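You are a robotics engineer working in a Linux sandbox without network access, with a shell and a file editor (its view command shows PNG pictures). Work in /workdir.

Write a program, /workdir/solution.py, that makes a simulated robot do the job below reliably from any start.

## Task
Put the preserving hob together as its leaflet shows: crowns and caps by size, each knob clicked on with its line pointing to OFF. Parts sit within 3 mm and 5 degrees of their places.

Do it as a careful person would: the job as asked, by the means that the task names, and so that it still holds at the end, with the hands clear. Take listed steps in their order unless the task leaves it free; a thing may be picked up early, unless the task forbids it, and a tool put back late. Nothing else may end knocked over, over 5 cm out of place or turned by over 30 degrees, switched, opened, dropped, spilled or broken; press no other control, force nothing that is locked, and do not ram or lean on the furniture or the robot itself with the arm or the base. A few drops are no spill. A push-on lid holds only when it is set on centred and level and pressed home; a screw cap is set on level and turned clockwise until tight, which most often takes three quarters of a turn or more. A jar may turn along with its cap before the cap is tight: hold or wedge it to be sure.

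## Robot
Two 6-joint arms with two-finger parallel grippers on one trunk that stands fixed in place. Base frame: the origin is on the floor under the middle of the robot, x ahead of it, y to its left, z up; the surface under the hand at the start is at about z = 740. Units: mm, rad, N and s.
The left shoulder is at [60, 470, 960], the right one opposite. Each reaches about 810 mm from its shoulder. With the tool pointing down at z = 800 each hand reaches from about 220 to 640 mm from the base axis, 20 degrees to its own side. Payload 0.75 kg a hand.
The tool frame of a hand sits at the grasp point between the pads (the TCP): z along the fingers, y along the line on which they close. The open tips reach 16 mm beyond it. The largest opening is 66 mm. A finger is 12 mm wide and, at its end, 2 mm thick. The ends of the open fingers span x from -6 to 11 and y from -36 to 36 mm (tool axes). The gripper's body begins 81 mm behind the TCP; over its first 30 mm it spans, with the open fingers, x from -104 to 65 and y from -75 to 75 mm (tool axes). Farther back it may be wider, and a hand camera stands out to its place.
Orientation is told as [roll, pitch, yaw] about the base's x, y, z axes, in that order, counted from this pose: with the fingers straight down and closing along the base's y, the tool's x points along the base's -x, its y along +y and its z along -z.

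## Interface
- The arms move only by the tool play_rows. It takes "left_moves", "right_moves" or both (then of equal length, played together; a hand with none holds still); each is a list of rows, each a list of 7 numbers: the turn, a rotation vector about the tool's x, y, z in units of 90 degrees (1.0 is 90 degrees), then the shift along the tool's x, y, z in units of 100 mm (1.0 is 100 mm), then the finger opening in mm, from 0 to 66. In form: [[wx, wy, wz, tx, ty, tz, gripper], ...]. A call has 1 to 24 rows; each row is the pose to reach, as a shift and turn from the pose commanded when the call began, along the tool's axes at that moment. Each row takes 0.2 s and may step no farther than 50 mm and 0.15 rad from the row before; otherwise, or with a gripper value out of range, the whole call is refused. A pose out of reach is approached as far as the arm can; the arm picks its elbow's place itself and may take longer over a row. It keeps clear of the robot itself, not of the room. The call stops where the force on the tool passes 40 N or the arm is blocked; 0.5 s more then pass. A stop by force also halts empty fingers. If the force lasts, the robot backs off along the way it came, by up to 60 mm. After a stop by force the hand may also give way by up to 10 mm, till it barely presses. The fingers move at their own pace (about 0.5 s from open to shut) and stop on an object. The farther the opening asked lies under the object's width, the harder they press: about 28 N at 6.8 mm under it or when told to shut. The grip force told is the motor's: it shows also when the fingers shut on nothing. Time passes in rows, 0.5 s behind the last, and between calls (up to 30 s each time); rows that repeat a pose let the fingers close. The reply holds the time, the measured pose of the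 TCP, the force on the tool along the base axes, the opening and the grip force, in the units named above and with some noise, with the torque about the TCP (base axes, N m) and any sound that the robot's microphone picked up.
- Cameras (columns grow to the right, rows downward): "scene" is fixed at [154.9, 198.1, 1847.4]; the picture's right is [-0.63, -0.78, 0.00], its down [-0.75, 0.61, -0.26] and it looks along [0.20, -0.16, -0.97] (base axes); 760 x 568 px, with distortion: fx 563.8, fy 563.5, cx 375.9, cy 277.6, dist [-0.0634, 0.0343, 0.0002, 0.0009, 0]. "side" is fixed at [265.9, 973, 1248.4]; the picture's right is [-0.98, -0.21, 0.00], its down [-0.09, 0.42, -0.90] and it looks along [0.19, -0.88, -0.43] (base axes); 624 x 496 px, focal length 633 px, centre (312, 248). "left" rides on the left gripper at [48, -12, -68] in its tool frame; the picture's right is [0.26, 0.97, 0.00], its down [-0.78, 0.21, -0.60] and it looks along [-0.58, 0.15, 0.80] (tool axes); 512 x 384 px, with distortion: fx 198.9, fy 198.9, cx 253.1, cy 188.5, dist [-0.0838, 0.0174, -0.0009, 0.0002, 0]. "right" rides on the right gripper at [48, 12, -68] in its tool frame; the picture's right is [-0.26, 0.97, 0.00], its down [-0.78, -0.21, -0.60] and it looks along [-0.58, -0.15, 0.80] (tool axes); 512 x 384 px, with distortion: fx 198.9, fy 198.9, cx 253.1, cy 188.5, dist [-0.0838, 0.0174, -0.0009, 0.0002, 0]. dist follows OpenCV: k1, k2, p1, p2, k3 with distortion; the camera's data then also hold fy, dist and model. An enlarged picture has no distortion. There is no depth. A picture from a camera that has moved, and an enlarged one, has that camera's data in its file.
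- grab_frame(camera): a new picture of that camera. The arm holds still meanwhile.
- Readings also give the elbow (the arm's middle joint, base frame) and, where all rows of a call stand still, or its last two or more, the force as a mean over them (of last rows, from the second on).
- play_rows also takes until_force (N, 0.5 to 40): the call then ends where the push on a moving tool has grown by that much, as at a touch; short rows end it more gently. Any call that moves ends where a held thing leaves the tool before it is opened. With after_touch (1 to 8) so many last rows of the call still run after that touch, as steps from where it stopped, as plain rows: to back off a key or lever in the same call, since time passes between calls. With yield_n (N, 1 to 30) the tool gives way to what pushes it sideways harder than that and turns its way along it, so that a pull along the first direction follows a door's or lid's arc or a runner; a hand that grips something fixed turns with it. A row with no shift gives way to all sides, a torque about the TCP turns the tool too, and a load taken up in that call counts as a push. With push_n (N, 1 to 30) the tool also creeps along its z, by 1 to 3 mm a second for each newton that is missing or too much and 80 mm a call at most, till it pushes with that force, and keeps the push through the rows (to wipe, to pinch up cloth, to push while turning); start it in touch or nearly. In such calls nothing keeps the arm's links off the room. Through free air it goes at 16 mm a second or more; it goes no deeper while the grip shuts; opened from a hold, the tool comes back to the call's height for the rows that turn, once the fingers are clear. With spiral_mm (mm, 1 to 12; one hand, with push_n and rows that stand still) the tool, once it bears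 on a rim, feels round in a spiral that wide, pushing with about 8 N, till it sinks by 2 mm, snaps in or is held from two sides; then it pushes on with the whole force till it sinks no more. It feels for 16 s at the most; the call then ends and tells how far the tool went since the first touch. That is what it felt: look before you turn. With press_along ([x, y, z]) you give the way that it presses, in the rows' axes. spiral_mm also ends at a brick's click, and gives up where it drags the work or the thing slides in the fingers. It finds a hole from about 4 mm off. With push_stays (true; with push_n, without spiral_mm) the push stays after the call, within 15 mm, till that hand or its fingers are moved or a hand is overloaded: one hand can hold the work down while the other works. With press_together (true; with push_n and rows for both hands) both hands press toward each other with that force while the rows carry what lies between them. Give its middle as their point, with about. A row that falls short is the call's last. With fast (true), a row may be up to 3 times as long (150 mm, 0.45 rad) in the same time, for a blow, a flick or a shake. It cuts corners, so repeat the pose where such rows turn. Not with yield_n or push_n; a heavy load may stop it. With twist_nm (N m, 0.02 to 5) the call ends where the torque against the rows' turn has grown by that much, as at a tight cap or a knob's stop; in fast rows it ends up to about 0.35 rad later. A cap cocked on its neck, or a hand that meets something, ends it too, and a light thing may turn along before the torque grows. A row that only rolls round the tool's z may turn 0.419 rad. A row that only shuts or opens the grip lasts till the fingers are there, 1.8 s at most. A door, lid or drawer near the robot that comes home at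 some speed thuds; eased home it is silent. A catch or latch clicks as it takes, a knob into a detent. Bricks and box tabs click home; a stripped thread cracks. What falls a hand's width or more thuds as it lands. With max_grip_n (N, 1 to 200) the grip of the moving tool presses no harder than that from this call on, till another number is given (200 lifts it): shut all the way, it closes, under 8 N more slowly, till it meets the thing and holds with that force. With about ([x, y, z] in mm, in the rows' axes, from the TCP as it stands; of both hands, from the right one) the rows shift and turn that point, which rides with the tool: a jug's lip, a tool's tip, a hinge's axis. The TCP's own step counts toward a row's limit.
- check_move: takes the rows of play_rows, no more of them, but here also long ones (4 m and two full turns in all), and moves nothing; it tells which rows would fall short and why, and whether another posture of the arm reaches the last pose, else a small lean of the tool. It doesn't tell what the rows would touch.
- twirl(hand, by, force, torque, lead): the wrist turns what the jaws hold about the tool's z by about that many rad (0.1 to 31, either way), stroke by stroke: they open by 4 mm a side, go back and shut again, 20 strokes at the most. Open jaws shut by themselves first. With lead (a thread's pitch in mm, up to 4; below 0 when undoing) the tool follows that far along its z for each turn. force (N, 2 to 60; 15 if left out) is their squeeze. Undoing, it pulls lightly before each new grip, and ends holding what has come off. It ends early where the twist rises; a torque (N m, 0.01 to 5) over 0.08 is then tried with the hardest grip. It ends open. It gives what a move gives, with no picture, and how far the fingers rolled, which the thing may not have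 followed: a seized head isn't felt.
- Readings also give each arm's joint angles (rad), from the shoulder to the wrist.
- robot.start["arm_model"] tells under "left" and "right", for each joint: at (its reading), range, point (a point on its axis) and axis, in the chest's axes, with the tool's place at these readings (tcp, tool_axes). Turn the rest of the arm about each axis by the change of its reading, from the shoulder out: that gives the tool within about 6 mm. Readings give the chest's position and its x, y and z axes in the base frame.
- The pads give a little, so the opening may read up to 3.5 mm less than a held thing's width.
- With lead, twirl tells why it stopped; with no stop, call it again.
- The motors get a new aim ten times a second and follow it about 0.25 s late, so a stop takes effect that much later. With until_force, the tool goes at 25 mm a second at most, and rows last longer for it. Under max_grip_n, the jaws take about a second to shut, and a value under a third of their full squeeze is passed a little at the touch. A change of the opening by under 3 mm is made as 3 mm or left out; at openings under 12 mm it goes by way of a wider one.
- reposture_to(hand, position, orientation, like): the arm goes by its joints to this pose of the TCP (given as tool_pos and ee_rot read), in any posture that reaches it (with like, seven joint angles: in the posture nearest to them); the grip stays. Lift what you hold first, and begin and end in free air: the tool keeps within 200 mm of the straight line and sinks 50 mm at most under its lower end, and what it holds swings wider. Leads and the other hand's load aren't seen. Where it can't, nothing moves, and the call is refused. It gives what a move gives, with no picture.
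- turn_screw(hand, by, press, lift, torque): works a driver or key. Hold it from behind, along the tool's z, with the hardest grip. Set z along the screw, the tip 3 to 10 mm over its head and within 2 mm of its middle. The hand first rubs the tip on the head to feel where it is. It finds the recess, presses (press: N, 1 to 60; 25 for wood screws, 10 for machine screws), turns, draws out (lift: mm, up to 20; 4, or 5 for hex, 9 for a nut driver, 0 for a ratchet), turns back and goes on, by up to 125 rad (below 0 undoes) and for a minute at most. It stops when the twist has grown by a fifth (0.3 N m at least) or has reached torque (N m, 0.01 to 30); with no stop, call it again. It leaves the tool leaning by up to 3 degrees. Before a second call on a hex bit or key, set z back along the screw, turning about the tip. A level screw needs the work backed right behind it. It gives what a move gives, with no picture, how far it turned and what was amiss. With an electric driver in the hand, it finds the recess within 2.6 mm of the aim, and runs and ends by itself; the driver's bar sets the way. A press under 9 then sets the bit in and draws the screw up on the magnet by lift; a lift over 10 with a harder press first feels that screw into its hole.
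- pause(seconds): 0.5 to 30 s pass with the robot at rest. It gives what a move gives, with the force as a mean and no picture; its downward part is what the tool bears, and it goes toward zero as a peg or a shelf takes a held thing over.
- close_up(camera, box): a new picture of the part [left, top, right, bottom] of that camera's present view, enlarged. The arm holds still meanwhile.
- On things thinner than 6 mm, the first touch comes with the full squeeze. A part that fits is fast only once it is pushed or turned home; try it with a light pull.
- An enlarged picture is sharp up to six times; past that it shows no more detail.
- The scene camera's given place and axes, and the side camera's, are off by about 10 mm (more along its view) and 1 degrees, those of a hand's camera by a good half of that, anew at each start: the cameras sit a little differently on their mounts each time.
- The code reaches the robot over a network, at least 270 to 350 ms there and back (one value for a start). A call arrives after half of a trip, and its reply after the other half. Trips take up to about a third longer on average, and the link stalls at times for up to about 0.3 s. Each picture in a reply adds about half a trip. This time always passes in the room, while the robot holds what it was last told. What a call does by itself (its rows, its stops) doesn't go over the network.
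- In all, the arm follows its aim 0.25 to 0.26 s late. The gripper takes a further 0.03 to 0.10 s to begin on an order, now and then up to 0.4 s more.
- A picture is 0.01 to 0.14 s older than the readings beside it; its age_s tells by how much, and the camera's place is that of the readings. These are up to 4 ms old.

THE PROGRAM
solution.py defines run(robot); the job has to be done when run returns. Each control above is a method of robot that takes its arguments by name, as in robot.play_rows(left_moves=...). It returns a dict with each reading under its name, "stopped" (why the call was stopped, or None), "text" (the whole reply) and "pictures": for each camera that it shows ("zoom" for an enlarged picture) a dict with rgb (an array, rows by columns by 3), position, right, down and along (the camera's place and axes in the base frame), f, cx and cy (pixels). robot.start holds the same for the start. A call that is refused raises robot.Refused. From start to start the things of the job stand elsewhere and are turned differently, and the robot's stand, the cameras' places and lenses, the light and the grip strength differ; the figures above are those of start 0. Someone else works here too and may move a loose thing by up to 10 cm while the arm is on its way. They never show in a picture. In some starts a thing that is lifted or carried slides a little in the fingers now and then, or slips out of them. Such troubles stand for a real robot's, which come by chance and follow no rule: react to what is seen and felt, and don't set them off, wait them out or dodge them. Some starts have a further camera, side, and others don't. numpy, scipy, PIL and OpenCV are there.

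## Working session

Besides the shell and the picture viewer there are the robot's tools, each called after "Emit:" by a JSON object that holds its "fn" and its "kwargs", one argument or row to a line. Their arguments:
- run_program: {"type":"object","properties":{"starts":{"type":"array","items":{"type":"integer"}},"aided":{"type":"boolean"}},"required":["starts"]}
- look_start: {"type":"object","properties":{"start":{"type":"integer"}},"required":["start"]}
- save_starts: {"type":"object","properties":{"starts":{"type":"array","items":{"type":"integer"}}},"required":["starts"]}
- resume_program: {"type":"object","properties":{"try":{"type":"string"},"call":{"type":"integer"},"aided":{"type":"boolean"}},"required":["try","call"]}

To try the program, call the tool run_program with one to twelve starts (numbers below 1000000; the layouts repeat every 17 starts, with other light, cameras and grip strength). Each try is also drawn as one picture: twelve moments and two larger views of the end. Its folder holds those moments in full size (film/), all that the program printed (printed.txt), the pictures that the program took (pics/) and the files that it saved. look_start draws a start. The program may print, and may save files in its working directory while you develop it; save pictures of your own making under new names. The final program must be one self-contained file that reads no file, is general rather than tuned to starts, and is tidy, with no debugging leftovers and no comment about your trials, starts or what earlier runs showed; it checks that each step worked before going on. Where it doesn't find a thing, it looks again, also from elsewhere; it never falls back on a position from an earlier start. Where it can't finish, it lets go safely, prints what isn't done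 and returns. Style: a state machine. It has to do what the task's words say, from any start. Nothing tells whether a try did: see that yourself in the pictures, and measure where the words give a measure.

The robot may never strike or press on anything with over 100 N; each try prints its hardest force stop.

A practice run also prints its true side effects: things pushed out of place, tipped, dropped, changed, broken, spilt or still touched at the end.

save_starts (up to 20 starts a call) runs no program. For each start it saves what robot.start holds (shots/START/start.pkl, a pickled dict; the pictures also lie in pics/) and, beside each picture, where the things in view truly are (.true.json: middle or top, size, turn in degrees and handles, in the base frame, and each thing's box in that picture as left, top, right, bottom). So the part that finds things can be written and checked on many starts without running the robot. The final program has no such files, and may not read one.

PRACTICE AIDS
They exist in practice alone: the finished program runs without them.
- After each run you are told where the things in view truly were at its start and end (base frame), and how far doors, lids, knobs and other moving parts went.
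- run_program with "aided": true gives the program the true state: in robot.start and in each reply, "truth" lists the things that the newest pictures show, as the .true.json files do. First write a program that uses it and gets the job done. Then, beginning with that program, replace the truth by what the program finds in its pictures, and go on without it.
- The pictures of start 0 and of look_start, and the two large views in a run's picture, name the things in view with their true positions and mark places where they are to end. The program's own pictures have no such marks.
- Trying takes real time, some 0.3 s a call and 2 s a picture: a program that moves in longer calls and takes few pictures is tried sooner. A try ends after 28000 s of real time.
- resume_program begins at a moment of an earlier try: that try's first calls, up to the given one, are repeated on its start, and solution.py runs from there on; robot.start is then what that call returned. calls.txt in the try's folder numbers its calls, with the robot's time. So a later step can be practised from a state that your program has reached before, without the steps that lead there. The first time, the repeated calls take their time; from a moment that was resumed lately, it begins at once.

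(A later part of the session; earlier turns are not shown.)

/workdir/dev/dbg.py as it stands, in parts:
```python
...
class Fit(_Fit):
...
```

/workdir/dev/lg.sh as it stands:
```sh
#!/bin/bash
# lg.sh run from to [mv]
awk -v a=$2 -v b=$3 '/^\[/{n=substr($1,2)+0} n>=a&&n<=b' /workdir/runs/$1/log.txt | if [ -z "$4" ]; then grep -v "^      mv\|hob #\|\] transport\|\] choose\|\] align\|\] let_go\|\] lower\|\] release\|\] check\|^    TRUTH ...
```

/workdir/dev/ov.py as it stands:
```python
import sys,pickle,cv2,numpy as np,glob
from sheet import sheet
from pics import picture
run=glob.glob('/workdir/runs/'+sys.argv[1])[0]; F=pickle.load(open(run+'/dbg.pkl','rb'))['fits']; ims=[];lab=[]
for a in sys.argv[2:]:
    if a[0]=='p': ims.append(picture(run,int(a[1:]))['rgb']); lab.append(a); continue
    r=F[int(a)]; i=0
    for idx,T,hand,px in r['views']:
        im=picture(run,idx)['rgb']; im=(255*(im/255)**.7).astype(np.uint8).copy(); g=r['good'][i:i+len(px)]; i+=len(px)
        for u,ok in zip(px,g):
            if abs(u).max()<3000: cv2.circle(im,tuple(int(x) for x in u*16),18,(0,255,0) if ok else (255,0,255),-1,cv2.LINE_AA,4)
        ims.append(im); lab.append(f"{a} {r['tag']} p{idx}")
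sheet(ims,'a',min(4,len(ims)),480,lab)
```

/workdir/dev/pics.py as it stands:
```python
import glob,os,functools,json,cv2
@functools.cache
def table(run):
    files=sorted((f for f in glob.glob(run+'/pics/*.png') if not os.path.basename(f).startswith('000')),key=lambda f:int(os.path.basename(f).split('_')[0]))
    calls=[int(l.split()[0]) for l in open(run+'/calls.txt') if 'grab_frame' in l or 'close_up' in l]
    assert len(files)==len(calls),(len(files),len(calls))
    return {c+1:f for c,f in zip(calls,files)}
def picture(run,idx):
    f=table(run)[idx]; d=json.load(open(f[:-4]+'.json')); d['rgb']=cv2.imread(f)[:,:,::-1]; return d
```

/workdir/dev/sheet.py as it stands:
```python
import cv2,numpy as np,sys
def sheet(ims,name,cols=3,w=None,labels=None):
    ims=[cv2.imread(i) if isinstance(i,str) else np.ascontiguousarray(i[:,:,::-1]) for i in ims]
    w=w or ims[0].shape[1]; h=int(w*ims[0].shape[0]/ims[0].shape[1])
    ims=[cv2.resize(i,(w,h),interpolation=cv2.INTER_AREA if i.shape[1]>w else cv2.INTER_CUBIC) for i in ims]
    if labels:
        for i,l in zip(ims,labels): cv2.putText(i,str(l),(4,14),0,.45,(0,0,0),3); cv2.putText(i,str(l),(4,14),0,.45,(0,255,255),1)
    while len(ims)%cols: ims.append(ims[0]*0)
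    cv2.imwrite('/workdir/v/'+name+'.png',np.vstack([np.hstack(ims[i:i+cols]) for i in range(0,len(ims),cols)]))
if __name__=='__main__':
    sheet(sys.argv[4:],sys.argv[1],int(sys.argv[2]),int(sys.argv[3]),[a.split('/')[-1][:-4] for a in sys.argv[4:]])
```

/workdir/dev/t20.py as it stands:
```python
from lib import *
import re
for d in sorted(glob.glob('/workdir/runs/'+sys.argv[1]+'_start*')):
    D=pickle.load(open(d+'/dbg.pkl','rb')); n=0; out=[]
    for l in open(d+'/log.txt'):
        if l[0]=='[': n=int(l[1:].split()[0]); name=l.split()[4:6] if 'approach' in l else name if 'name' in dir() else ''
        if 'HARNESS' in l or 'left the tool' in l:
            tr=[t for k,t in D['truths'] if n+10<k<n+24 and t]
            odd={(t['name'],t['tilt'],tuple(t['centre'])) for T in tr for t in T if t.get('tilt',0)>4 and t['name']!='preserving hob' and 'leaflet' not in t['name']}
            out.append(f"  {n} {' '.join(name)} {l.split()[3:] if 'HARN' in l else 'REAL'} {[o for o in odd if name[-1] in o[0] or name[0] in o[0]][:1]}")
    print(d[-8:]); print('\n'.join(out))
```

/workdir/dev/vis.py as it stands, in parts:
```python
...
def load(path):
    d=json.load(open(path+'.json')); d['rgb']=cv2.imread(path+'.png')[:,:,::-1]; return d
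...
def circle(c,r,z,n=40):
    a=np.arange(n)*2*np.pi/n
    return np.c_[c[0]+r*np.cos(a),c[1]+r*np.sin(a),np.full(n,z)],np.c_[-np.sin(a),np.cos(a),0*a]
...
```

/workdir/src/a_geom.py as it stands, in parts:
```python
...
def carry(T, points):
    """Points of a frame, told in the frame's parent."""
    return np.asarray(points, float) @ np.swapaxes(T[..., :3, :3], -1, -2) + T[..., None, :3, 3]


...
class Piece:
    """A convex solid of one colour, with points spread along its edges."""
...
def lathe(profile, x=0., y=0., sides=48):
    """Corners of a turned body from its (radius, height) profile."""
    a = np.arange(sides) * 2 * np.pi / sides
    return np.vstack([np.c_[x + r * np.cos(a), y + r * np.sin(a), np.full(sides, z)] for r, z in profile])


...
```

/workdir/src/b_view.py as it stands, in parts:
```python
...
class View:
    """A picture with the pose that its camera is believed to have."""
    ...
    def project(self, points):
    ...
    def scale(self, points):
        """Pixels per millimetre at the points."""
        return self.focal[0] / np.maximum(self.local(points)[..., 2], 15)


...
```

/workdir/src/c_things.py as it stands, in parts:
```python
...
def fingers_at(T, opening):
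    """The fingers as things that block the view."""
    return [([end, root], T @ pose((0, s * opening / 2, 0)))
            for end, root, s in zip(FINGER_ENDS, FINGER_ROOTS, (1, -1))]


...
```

```bash
cd /workdir/dev; sed -n '330,470p' ../runs/014_start1/log.txt | grep -v "^      mv\|hob #" | sed 's/ doubt \[[^]]*\]//; s/  */ /g; s/\[ /[/g' | cut -c1-170 | head -90
```

```text
[353 493s 326r] inspect 
 stand #54 pic357 small crown share 0.77 n 88 x [0.5 0.4 0.8 0. -0.3 -0. ] lean 0.1
 OFF [0.5 0.4 0.7 -0.1 -0.2 -0.1] TRUTH off [-0. 1. 0.] tilt 0 yaw 88.0
 TRUTH off [-0. 1. 0.] tilt 0 yaw 88.0
[356 494s 327r] survey 
 loose 10 seated 5
[366 502s 336r] choose 
[366 502s 336r] approach large crown right tilt 29 from [704.2 -275.3 740. ] to [343.9 62.5 740. ] seat None cost 6.0
 stand #56 pic371 large crown share 0.91 n 181 x [-1.1 1.1 0.8 0. -0.1 0. ] lean 0.1
 stand #57 pic374 large crown share 0.90 n 179 x [-0.1 0.2 0.1 -0.1 0. 0. ] lean 0.1
[373 518s 341r] grasp 
 held #58 pic384 large crown share 0.95 n 168 x [0.1 0.2 0.2 -0.5 -0.2 0.4] w 56.0 lean 0.6
 HARNESS drop crown 6 0.43
[387 537s 348r] mishap 
 SETBACK 3 in mishap -> let_go
[387 537s 348r] let_go 
[389 541s 349r] survey 
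 loose 10 seated 5
[399 548s 357r] choose 
[399 548s 358r] approach large crown right tilt 23 from [693.9 -277.7 740. ] to [343.9 62.5 740. ] seat None cost 5.7
 stand #59 pic404 large crown share 0.91 n 180 x [-1. 1. 0.9 -0.1 -0.1 0. ] lean 0.1
 stand #60 pic407 large crown share 0.92 n 183 x [0. 0. 0.3 -0. -0. 0. ] lean 0.2
[406 564s 363r] grasp 
 held #61 pic415 large crown share 0.95 n 167 x [0.6 0.4 0.6 -0.1 -0. -0.2] w 55.4 lean 0.9
[414 574s 367r] transport 
[417 585s 371r] align 
 held #62 pic420 large crown share 0.91 n 160 x [-0. -0. -0.1 0.2 -0.2 0.1] w 55.4 lean 0.5
 OFF [-0.5 -0.7 36.5 -0.4 -0.3 -0. ] TRUTH off [0. -1. 35.] tilt 0 yaw -62.0
[419 585s 373r] lower 
[424 594s 376r] release 
[426 599s 377r] survey 
 loose 10 seated 5
[436 605s 386r] choose 
[436 605s 386r] approach large crown left tilt 8 from [345. 63. 740.] to [541.8 115.8 788. ] seat 0 cost 1.0
 stand #64 pic441 large crown share 0.88 n 171 x [0. 0.1 0.8 0.1 -0.2 0. ] lean 0.2
 stand #65 pic444 large crown share 0.90 n 175 x [-0.5 -0.1 0.3 0. 0. -0. ] lean 0.2
[443 618s 390r] grasp 
 held #66 pic451 large crown share 0.92 n 175 x [0.4 -0.1 0.2 0.1 0.2 -0. ] w 57.2 lean 0.5
[450 626s 395r] transport 
[453 634s 398r] align 
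 held #67 pic456 large crown share 0.93 n 175 x [0.1 -0. 0. 0.2 0.2 0.6] w 57.2 lean 0.3
 OFF [0.8 -0.4 32.4 -0.3 0.1 -0.3] TRUTH off [1. -1. 32.] tilt 0 yaw -1.0
[455 634s 400r] lower 
[461 644s 406r] check 
 held #69 pic464 large crown share 0.84 n 147 x [0.1 -0. -0.1 0.2 0.3 0. ] w 57.2 lean 0.2
 OFF [1. -0.2 0.8 -0.2 -0. 0.3] TRUTH off [1. -1. 0.] tilt 0 yaw 0.0
[463 644s 408r] release 
[465 649s 410r] inspect 
 stand #71 pic469 large crown share 0.70 n 113 x [1.4 -0.4 0.7 0.4 -0.5 0. ] lean 0.6
 OFF [1.4 -0.1 0.5 0.4 -0.5 0. ] TRUTH off [1. -1. 0.] tilt 0 yaw 0.0
 TRUTH off [1. -1. 0.] tilt 0 yaw 0.0
[468 650s 412r] survey 
 loose 9 seated 6
[478 658s 421r] choose 
[478 658s 421r] verify 
 stands medium crown 0 True share 0.69 x [0.1 0.8 -0. -0. -0. -0. ]
 stands small crown 0 True share 0.92 x [0.9 0.3 0. -0. -0. 0. ]
 stands large crown 0 True share 0.94 x [1.4 0.1 0. 0. -0. -0. ]
[478 658s 421r] review 
[478 658s 421r] choose 
[478 658s 422r] approach medium cap right tilt 8 from [428.6 -389.5 740. ] to [542.2 -134.2 807. ] seat 0 cost 2.2
 stand #73 pic484 medium cap share 0.95 n 99 x [-0.7 -0.2 1.8 -0.1 -0.2 -0. ] lean 0.2
 stand #74 pic487 medium cap share 0.90 n 94 x [-0.3 -0.2 0.2 -0.2 -0.4 -0. ] lean 0.6
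[486 676s 429r] grasp 
 held #75 pic493 medium cap share 0.91 n 75 x [-0. 0.3 0. 0.4 -0.8 -0.3] w 50.8 lean 1.8
 HARNESS drop cap 27 -0.43
[496 691s 437r] mishap 
 SETBACK 4 in mishap -> let_go
[496 691s 437r] let_go 
[498 696s 439r] survey 
```

```bash
cd /workdir/dev; sed -n '234,300p' ../runs/014_start1/log.txt | grep -v "^      mv\|hob #" | sed 's/ doubt \[[^]]*\]//; s/  */ /g; s/\[ /[/g' | cut -c1-170 | head -40; python3 t20.py 014
```

```text
 HARNESS drop crown 28 0.28
[261 363s 240r] mishap 
 SETBACK 2 in mishap -> let_go
[261 363s 240r] let_go 
[263 367s 241r] survey 
 loose 12 seated 3
[273 374s 250r] choose 
[273 374s 251r] approach medium crown right tilt 8 from [414.4 -279.5 740. ] to [542.2 -134.2 788. ] seat 0 cost 1.2
 stand #38 pic278 medium crown share 0.70 n 138 x [2.3 0.6 -5.9 -0.1 0.1 -0. ] lean 0.2
 stand #39 pic281 medium crown share 0.70 n 137 x [0.1 -0.4 -0.4 -0.2 -0. -0. ] lean 0.4
[280 389s 256r] grasp 
 held #40 pic287 medium crown share 0.60 n 109 x [-0.1 0.3 -0.2 0.1 0.3 0.1] w 49.1 lean 1.1
[286 396s 260r] transport 
[289 404s 263r] align 
 held #41 pic292 medium crown share 0.65 n 118 x [0.2 0.1 0. -0.2 -0.1 -0. ] w 49.1 lean 0.1
 OFF [-0.6 0.3 33.6 -0.1 -0. 0. ] TRUTH off [-0. -0. 40.] tilt 180 yaw -43.0
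[291 404s 264r] lower 
[299 417s 271r] check 
 held #43 pic302 medium crown share 0.62 n 92 x [-0.2 -0.1 0. 0.3 -0.2 -0.1] w 49.1 lean 0.5
 OFF [0.7 0.9 0.6 -0.3 -0.6 0. ] TRUTH off [-0. 1. 7.] tilt 180 yaw -43.0
[301 417s 273r] release 
[303 423s 274r] inspect 
 fallen? medium crown [234.5 110.8] 30 share 0.57 n 111 at [542.8 -139. 791.3] lean 20
 stand #45 pic307 medium crown share 0.56 n 90 x [0.1 1.1 0.8 -0.1 -0.8 -0. ] lean 0.7
 OFF [0.5 0.9 0.5 -0.1 -0.8 -0. ] TRUTH off [-0. 1. 7.] tilt 180 yaw -43.0
 TRUTH off [-0. 1. 7.] tilt 180 yaw -43.0
[307 424s 277r] survey 
 loose 11 seated 4
[317 433s 287r] choose 
[317 433s 287r] approach small crown right tilt 29 from [618.1 -341.7 740. ] to [542. -9.2 788. ] seat 0 cost 3.3
 stand #47 pic322 small crown share 0.90 n 120 x [-1.2 0.6 0.9 -0. 0. -0. ] lean 0.0
 stand #48 pic325 small crown share 0.92 n 123 x [-0.3 -0.1 0.2 0. 0. -0. ] lean 0.0
[324 448s 294r] grasp 
4_start0
  58 mixer tube ['17', '0.48'] [('mixer tube', 87, (345.0, 137.0, 749.0))]
  88 mixer tube ['27', '0.0'] [('mixer tube', 87, (344.0, 139.0, 749.0))]
  314 medium crown ['20', '-0.14'] []
  344 medium crown ['24', '-0.34'] []
  584 medium cap ['25', '0.18'] []
  614 medium cap ['15', '0.23'] []
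  787 small cap REAL []
  858 pan support ['24', '0.0'] []
  970 pan support ['18', '0.0'] []
  1176 knob right ['21', '0.28'] [('hob knob', 95, (113.0, -230.0, 17.0))]
4_start1
  142 mixer tube ['33', '-0.49'] [('mixer tube', 87, (309.0, 386.0, 749.0))]
  250 medium crown ['28', '0.28'] [('medium burner crown', 180, (407.0, -261.0, 752.0))]
  373 large crown ['6', '0.43'] [('large burner crown', 10, (688.0, -260.0, 768.0))]
  486 medium cap ['27', '-0.43'] [('medium burner crown', 180, (533.0, -114.0, 807.0))]
_start11
  97 mixer tube ['18', '-0.19'] []
  274 small crown ['12', '-0.13'] [('small burner crown', 180, (690.0, -250.0, 752.0))]
  507 large cap ['21', '-0.21'] []
  535 large cap ['32', '0.29'] []
4_start2
  54 mixer tube ['34', '0.36'] [('mixer tube', 87, (393.0, 20.0, 749.0))]
  82 mixer tube ['27', '-0.1'] [('mixer tube', 87, (396.0, 21.0, 749.0))]
  309 large crown ['28', '0.21'] []
  337 large crown ['13', '0.11'] []
  642 pan support ['13', '-0.0'] []
  670 pan support ['29', '-0.0'] []
  899 knob right ['21', '0.45'] []
  928 knob right ['18', '-0.47'] [('hob knob', 90, (439.0, -82.0, 758.0))]
4_start3
  56 mixer tube ['7', '-0.33'] [('mixer tube', 87, (533.0, 317.0, 749.0))]
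  131 mixer tube ['16', '0.19'] [('mixer tube', 87, (439.0, 329.0, 749.0))]
  563 small cap ['26', '0.27'] []
  592 small cap ['13', '-0.41'] [('small burner cap', 180, (424.0, -338.0, 748.0))]
4_start4
  100 mixer tube ['22', '-0.16'] [('mixer tube', 87, (262.0, -209.0, 749.0))]
  1262 small crown ['15', '-0.34'] [('small burner crown', 20, (547.0, -340.0, 788.0))]
  1300 small crown ['6', '-0.07'] [('small burner crown', 180, (593.0, -387.0, 752.0))]
  1422 small crown REAL [('small burner crown', 90, (348.0, 158.0, 761.0))]
  1605 medium cap ['21', '0.44'] []
  1635 medium cap ['10', '0.11'] []
  1716 small cap REAL []
  1854 pan support ['19', '0.0'] []
  1884 pan support ['28', '-0.0'] []
  2134 knob left ['32', '0.08'] []
  2164 knob left ['18', '0.49'] []
4_start6
  52 mixer tube ['32', '0.41'] [('mixer tube', 87, (514.0, 233.0, 749.0))]
  79 mixer tube ['10', '0.15'] [('mixer tube', 87, (510.0, 237.0, 749.0))]
  293 medium crown ['34', '-0.4'] [('medium burner crown', 180, (495.0, -325.0, 752.0))]
  321 medium crown ['14', '-0.35'] [('medium burner crown', 180, (504.0, -324.0, 752.0))]
4_start7
  134 mixer tube REAL [('mixer tube', 87, (510.0, -70.0, 791.0))]
  156 mixer tube ['31', '0.41'] [('mixer tube', 87, (506.0, -61.0, 791.0))]
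  190 mixer tube ['23', '0.49'] [('mixer tube', 87, (500.0, -49.0, 791.0))]
  317 medium crown REAL []
  337 medium crown ['9', '-0.22'] []
  405 large crown ['24', '-0.06'] []
  555 medium cap ['5', '-0.23'] []
  583 medium cap ['30', '-0.18'] []
  1682 pan support ['16', '-0.0'] []
  1750 pan support ['21', '0.0'] []
  1899 knob right ['10', '-0.03'] []
  2058 knob right ['23', '-0.03'] []
```

```bash
cd /workdir/dev; python3 ov.py 014_start1 38 p278 39 p281 47 p322 41 p292
```

```text
(no output)
```

View /workdir/v/a.png

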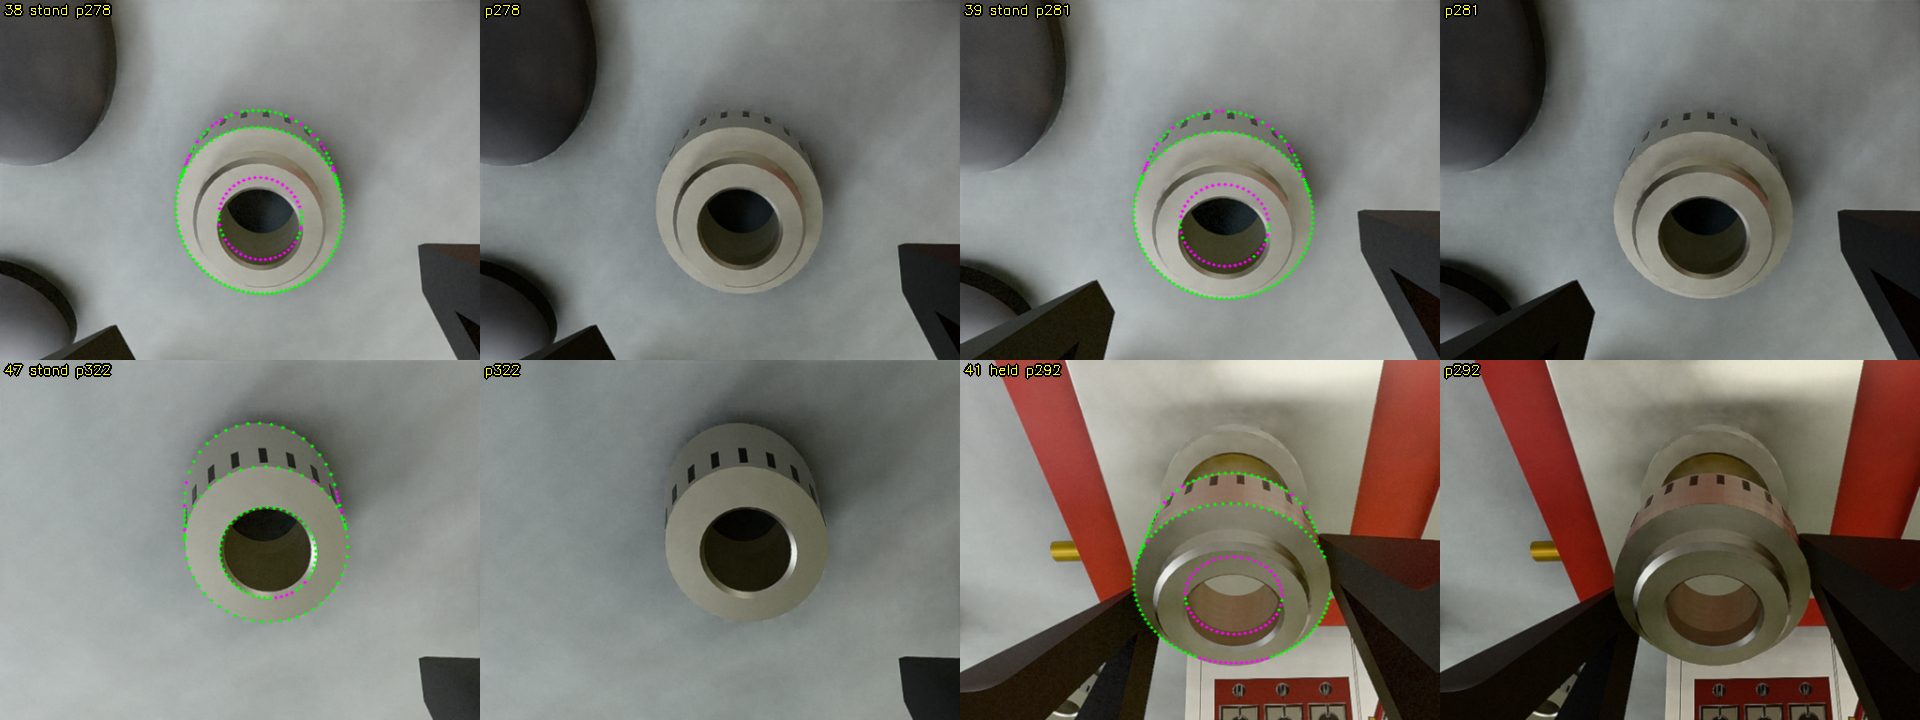

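```bash
cd /workdir/dev; ./lg.sh 014_start3 600 660 | grep "stand #\|held #\|approach" | head; ./lg.sh 014_start7 583 760 | grep "stand #\|held #\|approach\|fallen" | head -30
```

```text
[615 882s 557r] approach small cap right tilt 0 from [407.7 -340.7 740. ] to [345. -98.6 740. ] seat None cost 8.1
 stand #95 pic620 small cap share 0.98 n 55 x [0.3 -0.2 -2.2 -0. -0.1 -0. ] lean 0.1
 stand #96 pic623 small cap share 0.98 n 55 x [0.1 0.1 -0.2 -0. -0.1 0. ] lean 0.2
 held #97 pic630 small cap share 0.98 n 40 x [-0.2 0.3 0.5 0.3 -0.8 -0. ] w 42.4 lean 0.6
 held #98 pic635 small cap share 0.97 n 39 x [-0. -0. 0. 0.1 -0.1 -0.1] w 42.4 lean 0.3
[649 928s 581r] approach small cap left tilt 23 from [344.1 -100.2 740. ] to [567.8 57.7 807. ] seat 0 cost 3.6
 stand #100 pic654 small cap share 0.95 n 53 x [-0.2 0.3 -2.5 0. -0.3 -0. ] lean 0.3
 stand #101 pic657 small cap share 0.88 n 49 x [-0.7 0. 0.2 -0.1 -0.4 -0. ] lean 0.7
 held #102 pic663 small cap share 1.00 n 35 x [-0.2 -0.1 0.8 0.1 -1. 0. ] w 42.9 lean 1.3
 held #87 pic590 medium cap share 0.96 n 77 x [-0.1 0.1 -0.1 0.2 -0.2 -0. ] w 51.0 lean 1.3
[604 922s 558r] approach medium cap right tilt 16 from [530.1 -392.7 740. ] to [574.8 -98. 807. ] seat 0 cost 3.1
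 stand #88 pic609 medium cap share 0.83 n 86 x [-0. 0.3 1.9 -0.1 -0.4 0. ] lean 0.4
 stand #89 pic612 medium cap share 0.80 n 83 x [0.1 0.2 -0. -0.1 -0.4 0. ] lean 0.9
 held #90 pic618 medium cap share 0.96 n 79 x [0.4 0.1 0.4 0.3 -0.3 -0.1] w 51.0 lean 1.2
 held #91 pic623 medium cap share 1.00 n 81 x [0.2 0. -0. 0. 0. -0.2] w 51.0 lean 0.3
 held #93 pic631 medium cap share 0.91 n 74 x [0. -0. -0.1 0.1 0.1 -0.1] w 51.0 lean 0.2
 stand #95 pic636 medium cap share 0.99 n 73 x [1.1 -0.6 1.3 -0. 0. -0. ] lean 0.1
[644 981s 591r] approach small cap right tilt 40 from [349. -291.4 740. ] to [576.2 27. 807. ] seat 0 cost 7.0
 stand #97 pic650 small cap share 0.71 n 40 x [-0.9 -0.1 1.8 -0. -0.2 -0. ] lean 0.2
 fallen? small cap [238.2 106.4] 30 share 0.68 n 38 at [348.8 -290.4 760.5] lean 177
 stand #98 pic654 small cap share 0.75 n 42 x [0.2 -0. -0.2 0.3 0.8 0. ] lean 177.6
 SETBACK 9 in approach -> choose
[653 1000s 599r] approach small cap right tilt 43 from [348.9 -290.2 760.7] to [375.4 -134.6 762. ] seat None cost 15.6
 stand #99 pic658 small cap share 1.00 n 56 x [-1.9 0.4 -0.3 -0.9 0.5 -0. ] lean 178.5
 stand #100 pic661 small cap share 1.00 n 56 x [0. 0. 0.2 -0.1 0.3 0. ] lean 178.8
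 held #101 pic667 small cap share 1.00 n 43 x [0. 0. 0.2 -0.1 1. -0.3] w 42.8 lean 179.5
 held #102 pic673 small cap share 0.88 n 30 x [0.1 0. -0.1 -0.2 -0.1 -0.3] w 42.8 lean 90.1
[686 1047s 628r] approach small cap right tilt 40 from [375.4 -134.6 762. ] to [576.2 27. 807. ] seat 0 cost 5.9
 fallen? small cap [268.4 176. ] 30 share 1.00 n 82 at [371.3 -113.6 762.2] lean 91
 stand #104 pic692 small cap share 0.80 n 66 x [0.6 -0.1 -0.3 0.2 -0.1 0. ] lean 91.2
 SETBACK 10 in approach -> choose
[691 1058s 633r] approach small cap right tilt 47 from [371.3 -113.3 762.8] to [576.2 27. 807. ] seat 0 cost 6.6
 fallen? small cap [282.8 183.8] 30 share 0.93 n 74 at [372.2 -113.6 762. ] lean 89
 stand #105 pic696 small cap share 0.62 n 51 x [0.1 1.1 -0. 0.1 -0.8 0. ] lean 90.4
 stand #106 pic700 small cap share 0.66 n 50 x [0.3 -0.3 1. -0.1 -3.7 -0. ] lean 86.8
 held #107 pic706 small cap share 0.57 n 29 x [0.3 0.2 -1.5 0.3 1.2 -0.2] w 42.8 lean 87.7
 held #108 pic712 small cap share 0.85 n 44 x [1.9 0.6 -3.1 -0.1 1.5 0.2] w 42.8 lean 1.5
 held #110 pic735 small cap share 0.91 n 48 x [0.4 0.3 -0.7 -0.1 0.4 0.3] w 42.8 lean 0.7
 held #112 pic759 small cap share 0.92 n 48 x [0.1 -0.1 -0.2 0. -0.1 -0.1] w 42.8 lean 0.3
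```

```bash
cd /workdir/dev; cat > ov2.py <<'E'
import sys,subprocess,cv2,numpy as np
# ov2.py run:fit,fit run:fit ...
import pickle,glob
from sheet import sheet
from pics import picture
ims=[];lab=[]
for arg in sys.argv[1:]:
    rn,items=arg.split(':'); run=glob.glob('/workdir/runs/'+rn)[0]; F=pickle.load(open(run+'/dbg.pkl','rb'))['fits']
    for a in items.split(','):
        g_=lambda im:(255*(im/255)**.55).astype(np.uint8).copy()
        if a[0]=='p': ims.append(g_(picture(run,int(a[1:]))['rgb'])); lab.append(a); continue
        r=F[int(a)]; i=0
        for idx,T,hand,px in r['views']:
            im=g_(picture(run,idx)['rgb']); g=r['good'][i:i+len(px)]; i+=len(px)
            for u,ok in zip(px,g):
                if abs(u).max()<3000: cv2.circle(im,tuple(int(x) for x in u*16),18,(0,255,0) if ok else (255,0,255),-1,cv2.LINE_AA,4)
            ims.append(im); lab.append(f"{rn[-3:]} {a} {r['tag']} p{idx}")
sheet(ims,'a',min(4,len(ims)),480,lab)
E
python3 ov2.py 014_start3:95,96,100,101 014_start7:97,99,104,105,106,107,108,112
```

```text
(no output)
```

View /workdir/v/a.png

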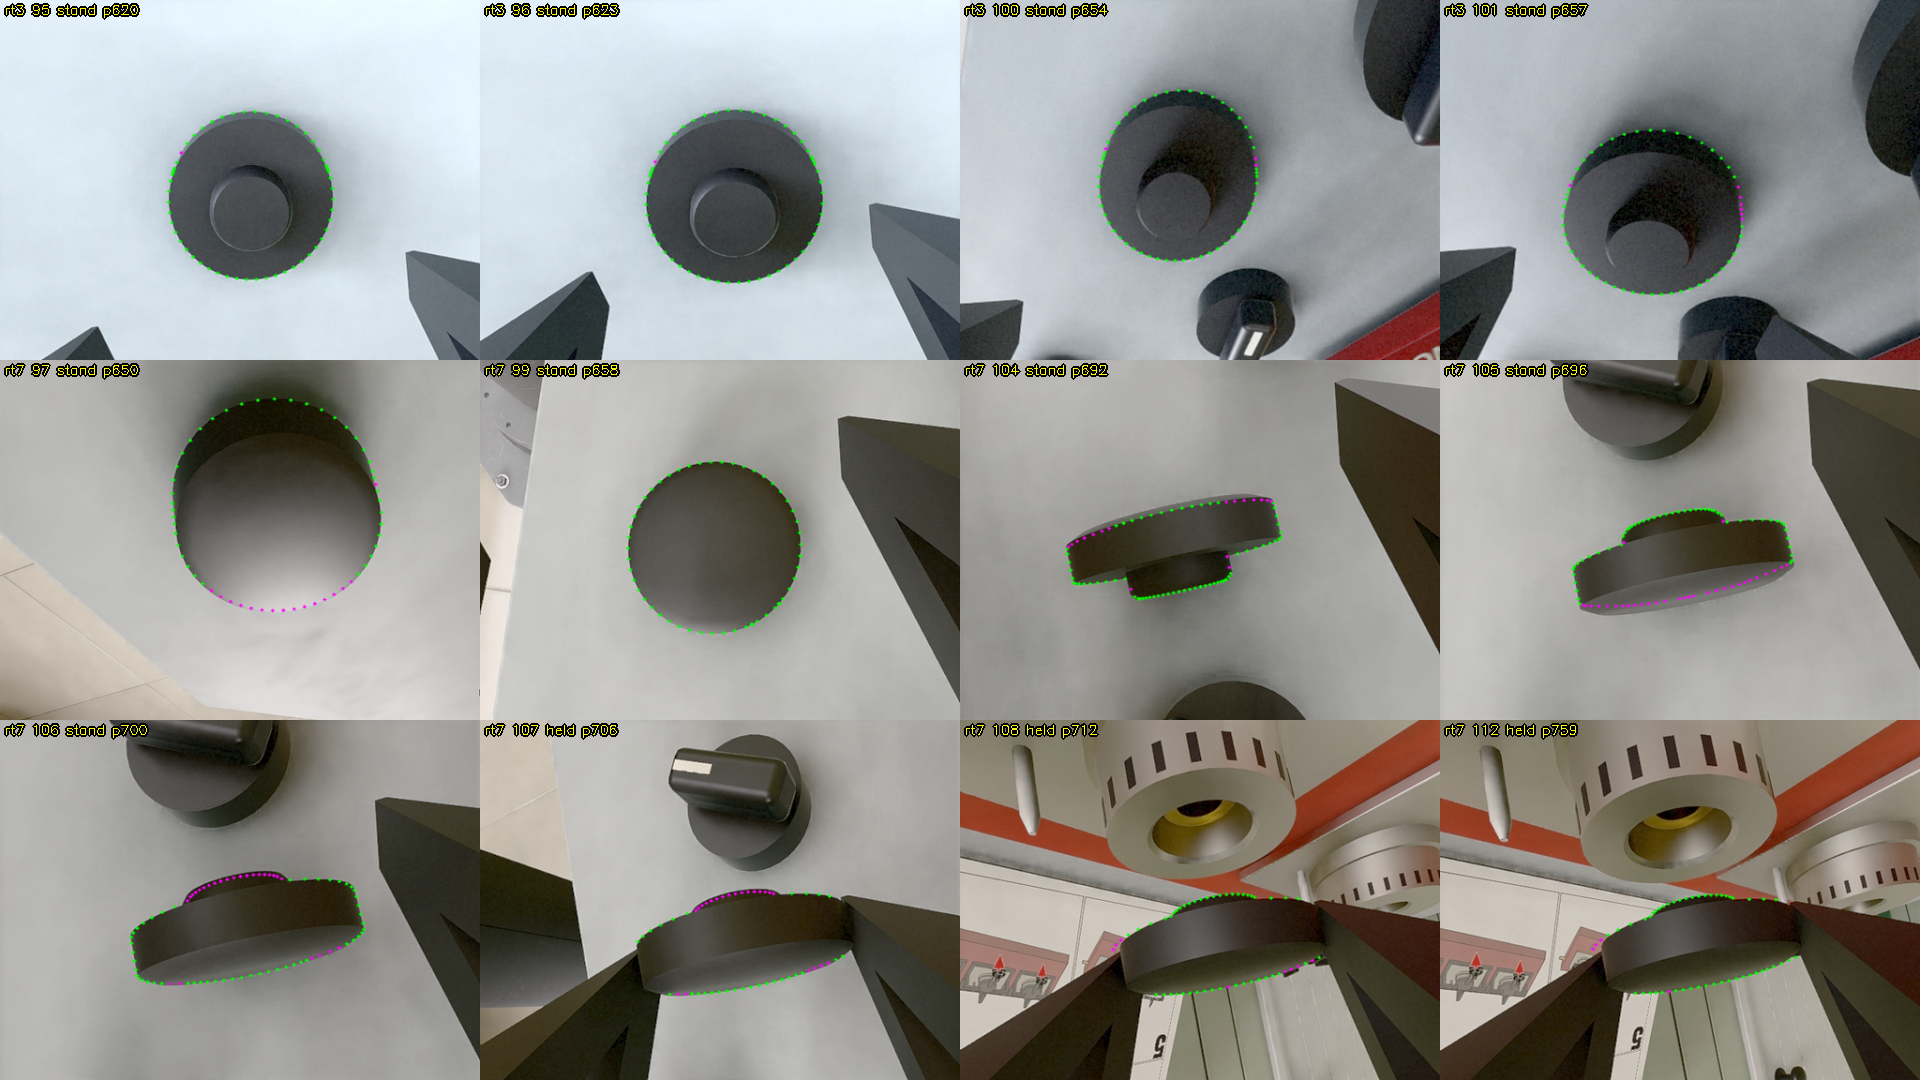

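```bash
cd /workdir/dev; cat > t21.py <<'E'
from lib import *
from pics import picture
import itertools
def views_of(run,i):
    run='/workdir/runs/'+run; r=pickle.load(open(run+'/dbg.pkl','rb'))['fits'][i]
    idx,T,hand,px=r['views'][-1]
    return r,View(picture(run,idx),T,fingers_at(hand,42.8 if r['tag']=='held' else 60))
data=[views_of('014_start7',i) for i in (104,105,106,107,108,97,99)]
r=22
def shape(z0,z1,rd,h,peg=10.5):
    a=np.linspace(0,1.45,6)
    return [Piece(lathe([(peg-1,0),(peg,1),(peg,z0)]),'black'),Piece(lathe([(r,z0),(r,z1)]+[(rd*np.cos(t),z1+(h-z1)*np.sin(t)) for t in a[1:]],sides=48),'black')]
for z0,z1,rd,h in [(6,13,22,16),(6,13,21,16),(6,14,22,16),(6,14,21,16),(6,13,22,17),(6,14,22,17),(7,14,22,17),(7,14,22,16),(6,13.5,22,16.5),(5,12,22,15),(5,13,22,16)]:
    s=shape(z0,z1,rd,h); out=[]
    for rec,v in data:
        f=Fit([v],s,rec['T'],np.r_[4,4,4,.1,.1,0],(3,2,1,.6,.4)); 
        m=np.hstack([((vv.project(carry(f.T,p))-q)*n).sum(-1)[ok]/vv.scale(f.T[:3,3]) for vv,p,n,q,ok in f.matches])
        out.append(f'{f.share:.2f}/{np.sqrt((m**2).mean()):.2f}/{f.T[2,3]:.1f}')
    print((z0,z1,rd,h),*out)
E
python3 t21.py
```

```text
(6, 13, 22, 16) 0.83/0.15/762.2 0.68/0.22/764.2 0.65/0.23/762.7 0.91/0.10/784.8 0.89/0.08/831.7 0.79/0.10/741.8 1.00/0.02/760.9
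(6, 13, 21, 16) 0.82/0.13/762.3 0.62/0.24/764.2 0.55/0.27/762.5 0.93/0.11/785.1 0.84/0.13/831.8 0.82/0.10/741.8 1.00/0.02/760.9
(6, 14, 22, 16) 0.89/0.15/762.1 0.85/0.17/762.2 0.83/0.13/762.2 0.92/0.10/783.6 0.88/0.10/831.3 0.82/0.03/740.9 1.00/0.02/760.9
(6, 14, 21, 16) 0.81/0.18/762.2 0.78/0.17/762.2 0.80/0.15/762.2 0.92/0.08/784.0 0.87/0.11/831.4 0.82/0.03/740.9 1.00/0.02/760.9
(6, 13, 22, 17) 0.85/0.16/762.6 0.81/0.18/762.8 0.82/0.15/763.0 0.86/0.13/782.4 0.89/0.11/830.6 0.83/0.10/741.8 1.00/0.02/760.9
(6, 14, 22, 17) 0.89/0.13/762.1 0.96/0.10/762.6 0.96/0.08/762.7 0.98/0.06/782.0 0.91/0.08/830.4 0.81/0.03/740.9 1.00/0.02/760.9
(7, 14, 22, 17) 0.74/0.16/762.2 0.80/0.12/762.7 0.78/0.10/762.7 0.78/0.08/782.4 0.43/0.11/831.8 0.79/0.10/740.8 1.00/0.02/761.9
(7, 14, 22, 16) 0.77/0.15/762.2 0.75/0.20/762.1 0.78/0.17/762.2 0.81/0.18/781.4 0.67/0.11/831.2 0.82/0.10/740.8 1.00/0.02/761.9
(6, 13.5, 22, 16.5) 0.93/0.12/762.7 0.91/0.13/763.0 0.91/0.14/762.5 0.95/0.08/783.4 0.91/0.07/831.1 0.81/0.06/741.3 1.00/0.02/760.9
(5, 12, 22, 15) 0.49/0.19/762.8 0.40/0.35/762.5 0.70/0.12/762.6 0.69/0.09/783.5 0.67/0.07/833.0 0.79/0.10/742.8 1.00/0.02/759.9
(5, 13, 22, 16) 0.63/0.15/762.4 0.58/0.20/762.2 0.61/0.17/762.4 0.69/0.17/784.1 0.66/0.18/832.5 0.81/0.03/741.9 1.00/0.02/759.9
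```

```bash
cd /workdir/dev; grep -n "approach medium cap" ../runs/014_start11/log.txt | head -3; n=$(grep "approach medium cap" ../runs/014_start11/log.txt | tail -1 | sed 's/^\[\([0-9]*\).*/\1/'); ./lg.sh 014_start11 $((n+8)) $((n+45)) mv | head -50
```

```text
445:[454 672s 416r] approach medium cap right tilt 35 from [ 500.8 -243.   740. ] to [574.9  11.1 807. ] seat 0 cost 5.6
456:[468 697s 431r] approach medium cap right tilt 35 from [ 530.1 -322.9  740. ] to [574.9  11.1 807. ] seat 0 cost 5.6
[482 723s 442r] transport 
 mv 483 d [-0. -0. 81.] miss [-0.5 -0.9 0.6 -0.1 -0.1 -0.3] F [-0.1 -0.1 -6.7] w 50.6 
 mv 484 d [47.3 336.2 -0.6] miss [-2.5 -1.8 0.1 -0.5 -0.1 0.3] F [-15.4 -12.4 0.2] w 50.6 
 mv 485 d [2.5 1.8 -10.1] miss [-0.6 0.5 -1.6 -0.3 0.2 0.1] F [-15.1 -11.8 0.1] w 50.6 
[485 732s 446r] align 
 held #75 pic488 medium cap share 0.91 n 72 x [0.2 0. 0.1 -0.1 -0.1 -0. ] w 50.6 lean 0.2
 hob #76 pic488 hob share 0.83 n 263 x [-0.4 -0. 0.1 -0. 0. 0. ] [0.2 0.2 0.1 -0. 0.1 -0. ]
 OFF [0.1 0.8 20.1 -0. 0.1 0.2] TRUTH off [0. 1. 18.] tilt 2 yaw 102.0
[487 732s 448r] lower 
 mv 488 d [1. -0.2 -5.1] miss [1.3 2.6 2. 0.6 -0.4 0.1] F [2.1 1.8 3.1] w 50.6 h 17.0 off [2. 3. 15.] tilt 1 yaw 102.0
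 mv 489 d [-1.3 -2.6 -7.5] miss [1.1 0.2 -0.7 -0.1 -0.1 -0.2] F [-2.6 -1.8 1.2] w 50.6 h 8.8 off [2. 0. 7.] tilt 2 yaw 102.0
 mv 490 d [-1.1 -0.2 0.7] miss [0.2 0.6 -1.4 -0.1 0.1 0. ] F [13.7 10.5 -6.2] w 50.6 h 8.1 off [1. 1. 6.] tilt 2 yaw 102.0
 mv 491 d [-0.2 -0.6 -7.1] miss [0.1 1. 2.1 0.1 -0.2 0.1] F [0.5 0.4 2. ] w 50.6 h 3.1 off [0. 1. 1.] tilt 1 yaw 102.0
 mv 492 d [-0.1 -1. -6.1] miss [0.5 1.3 4.4 0.2 -0.3 0.2] F [-0.1 0.2 5.1] w 50.6 h 1.4 off [1. 2. 0.] tilt 1 yaw 102.0
[492 742s 454r] check 
 held #77 pic495 medium cap share 0.99 n 78 x [-0. -0. 0. 0. 0. 0.] w 50.6 lean 0.4
 hob #78 pic495 hob share 0.90 n 232 x [-0.1 0.3 0.2 0. 0. -0. ] [-0.1 0.2 -0.1 -0. 0. 0. ]
 OFF [1.7 0.3 1.4 -0. -0.5 0.1] TRUTH off [1. 2. 0.] tilt 1 yaw 102.0
[494 742s 456r] release 
 mv 496 d [0. -0. 23.3] miss [4. 1.9 9.2 0.6 -0.9 -0.2] F [10.2 8.2 -3.9] w 61.6 
[496 748s 459r] inspect 
 fallen? medium cap [237.6 98.4] 30 share 0.70 n 42 at [602.9 14.5 796. ] lean 20
 stand #79 pic501 medium cap share 0.62 n 38 x [-0.2 0.2 -1.2 -4.4 -5.1 -0. ] lean 13.0
 hob #80 pic501 hob share 0.89 n 284 x [-0.1 0.1 -0. -0.1 0.1 0. ] [-0.2 0. 0.1 -0. 0.1 0. ]
 OFF [21.7 -17.1 -12. 11.1 6.7 -0.2] TRUTH off [-4. -9. 6.] tilt 0 yaw 110.0
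 TRUTH off [-4. -9. 6.] tilt 0 yaw 110.0
 SETBACK 5 in inspect -> choose
[500 749s 462r] choose 
[500 749s 464r] approach large cap right tilt 0 from [373.2 -180.3 740. ] to [364. -20.7 740. ] seat None cost 6.6
 mv 501 d [-206.7 -196.1 0. ] miss [-0.3 -1.5 -2.4 0.1 0.4 -0.2] F [8.1 6. -2.9] w 66.1 
 mv 502 d [0.3 1.5 -44.9] miss [0.7 1.2 -0.4 -0.1 -0.2 0.5] F [1.6 1. 2.7] w 66.1 
 stand #81 pic505 large cap share 1.00 n 104 x [1.1 0.8 3.1 -0. -0.2 0. ] lean 0.2
 mv 505 d [-0.1 0. -24.4] miss [-0.1 0.4 1.3 -0.1 0.2 0.3] F [1.1 -0.1 2.1] w 66.1 
 stand #82 pic508 large cap share 1.00 n 104 x [0. -0.1 -0.2 -0. -0.1 0. ] lean 0.3
[507 761s 469r] grasp 
 mv 508 d [0.1 -0.4 -15.4] miss [-0.2 0.4 1.4 0.1 -0.2 -0.1] F [1.4 0.6 4.4] w 66.1 
 mv 509 d [0.2 -0.4 -16.5] miss [-0.9 0.2 0.3 0.2 0. 0. ] F [1. 1.4 3.1] w 66.1 
 mv 511 d [1. 0. 20.] miss [-2.5 -0.3 -3.3 -0.2 0.3 0. ] F [0.7 -0.6 -7.9] w 59.0 
 held #83 pic514 large cap share 1.00 n 86 x [-0. 0.2 -0.2 -0. -0.2 -0.3] w 59.0 lean 0.3
 HARNESS drop cap 21 -0.21
 mv 514 d [-0. 0. 20.8] miss [0.9 -1.3 0.5 0.1 0.4 -0.4] F [7.7 4.4 -7.4] w 59.0 
 mv 516 d [0. 0. 25.] miss [0.9 1.9 1.7 -0. -0.3 0.1] F [1. -0.3 -5.4] w 66.1 
```

```bash
cd /workdir/dev; awk '$1>=492 && $1<=499' ../runs/014_start11/calls.txt | cut -c1-420; python3 ov2.py 014_start11:p494,77,p500,79; python3 - <<'E'
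import pickle,numpy as np,glob
np.set_printoptions(suppress=True,precision=3,linewidth=200)
D=pickle.load(open('/workdir/runs/014_start11/dbg.pkl','rb'))
for m in D['moves']:
    if 488<=m['n']<=497: print(m['n'],m['state'],'q-want',(m['q']-m['want'])*1000,'cmd-want',(m['cmd']-m['want'])*1000,m['trend'],m['q'])
for n,t in D['truths']:
    if 491<=n<=500: print(n,[(x['centre'],x['tilt'],x['yaw']) for x in t if x['name']=='medium burner cap'])
E
grep -A1 "\] release" ../runs/013*/log.txt ../runs/014*/log.txt | grep " mv " | sed 's/.*miss \[\([^]]*\)\].*/\1/' | awk '{a=($1<0?-$1:$1);b=($2<0?-$2:$2); h[int($3+100)-100]++; l[int(sqrt(a*a+b*b))]++} END{for(k=-10;k<15;k++) if(h[k]) printf "z%d:%d ",k,h[k]; print ""; for(k=0;k<15;k++) if(l[k]) printf "xy%d:%d ",k,l[k]}'
```

```text
492 742.1 s play_rows
493 742.5 s grab_frame
494 743.1 s close_up
495 745.3 s play_rows
496 747.5 s play_rows
497 749.0 s play_rows
498 749.4 s grab_frame
499 750.0 s close_up
488 ('lower', 'medium cap', True) q-want [ 0.675  1.783 -4.97   5.307 -9.499 -2.924] cmd-want [  1.666  -7.122 -25.428   2.347  -2.156   4.711] [ 1.  1.  1.  1. -1.  1.] [ 0.688 -0.37   0.575  0.108  0.772 -0.174]
489 ('lower', 'medium cap', True) q-want [  0.481   6.499 -10.745  -6.423   4.362   6.948] cmd-want [  1.387  -7.861 -23.37   -1.851   1.777   5.921] [ 1.  1.  1. -1. -1.  1.] [ 0.688 -0.359  0.574  0.097  0.774 -0.165]
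490 ('lower', 'medium cap', True) q-want [ 0.519  6.678 -9.074 -0.713  4.201  1.106] cmd-want [  1.212 -42.36  -19.477   2.477   0.196  -5.597] [ 1. -1.  1.  1. -1. -1.] [ 0.688 -0.358  0.576  0.103  0.774 -0.171]
491 ('lower', 'medium cap', True) q-want [ 0.884 -2.378 -0.792  0.315 -0.968 -2.093] cmd-want [  1.035 -12.495 -16.382   2.72   -1.236  -5.974] [ 1.  1.  1.  1. -1. -1.] [ 0.688 -0.356  0.591  0.105  0.751 -0.177]
492 ('lower', 'medium cap', True) q-want [ 0.716 -5.214 -1.88   0.969  0.021 -2.577] cmd-want [  1.035 -12.495 -16.382   2.72   -1.236  -5.974] [ 1.  1.  1.  1. -1. -1.] [ 0.688 -0.353  0.592  0.107  0.744 -0.178]
496 ('release', 'medium cap', True) q-want [ -0.552  -2.565 -18.12   -5.076   0.937   5.31 ] cmd-want [  1.035 -44.718 -27.382   0.72    1.764   3.026] [ 1. -1. -1. -1.  1.  1.] [ 0.687 -0.385  0.552  0.099  0.796 -0.167]
491 [([583.0, -14.0, 817.0], 1, 102.0)]
492 [([584.0, -13.0, 815.0], 1, 102.0)]
493 [([584.0, -13.0, 815.0], 1, 102.0)]
494 [([584.0, -13.0, 815.0], 1, 102.0)]
495 [([579.0, -24.0, 821.0], 0, 110.0)]
496 [([579.0, -24.0, 821.0], 0, 110.0)]
497 [([579.0, -24.0, 821.0], 0, 110.0)]
498 [([579.0, -24.0, 821.0], 0, 110.0)]
499 [([579.0, -24.0, 821.0], 0, 110.0)]
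500 [([579.0, -24.0, 821.0], 0, 110.0)]
z-6:1 z-4:1 z-3:7 z-2:20 z-1:44 z0:59 z1:78 z2:62 z3:29 z4:19 z5:6 z6:5 z7:7 z8:3 z9:1 
xy0:144 xy1:141 xy2:44 xy3:9 xy4:3 xy5:1 xy9:1 
```

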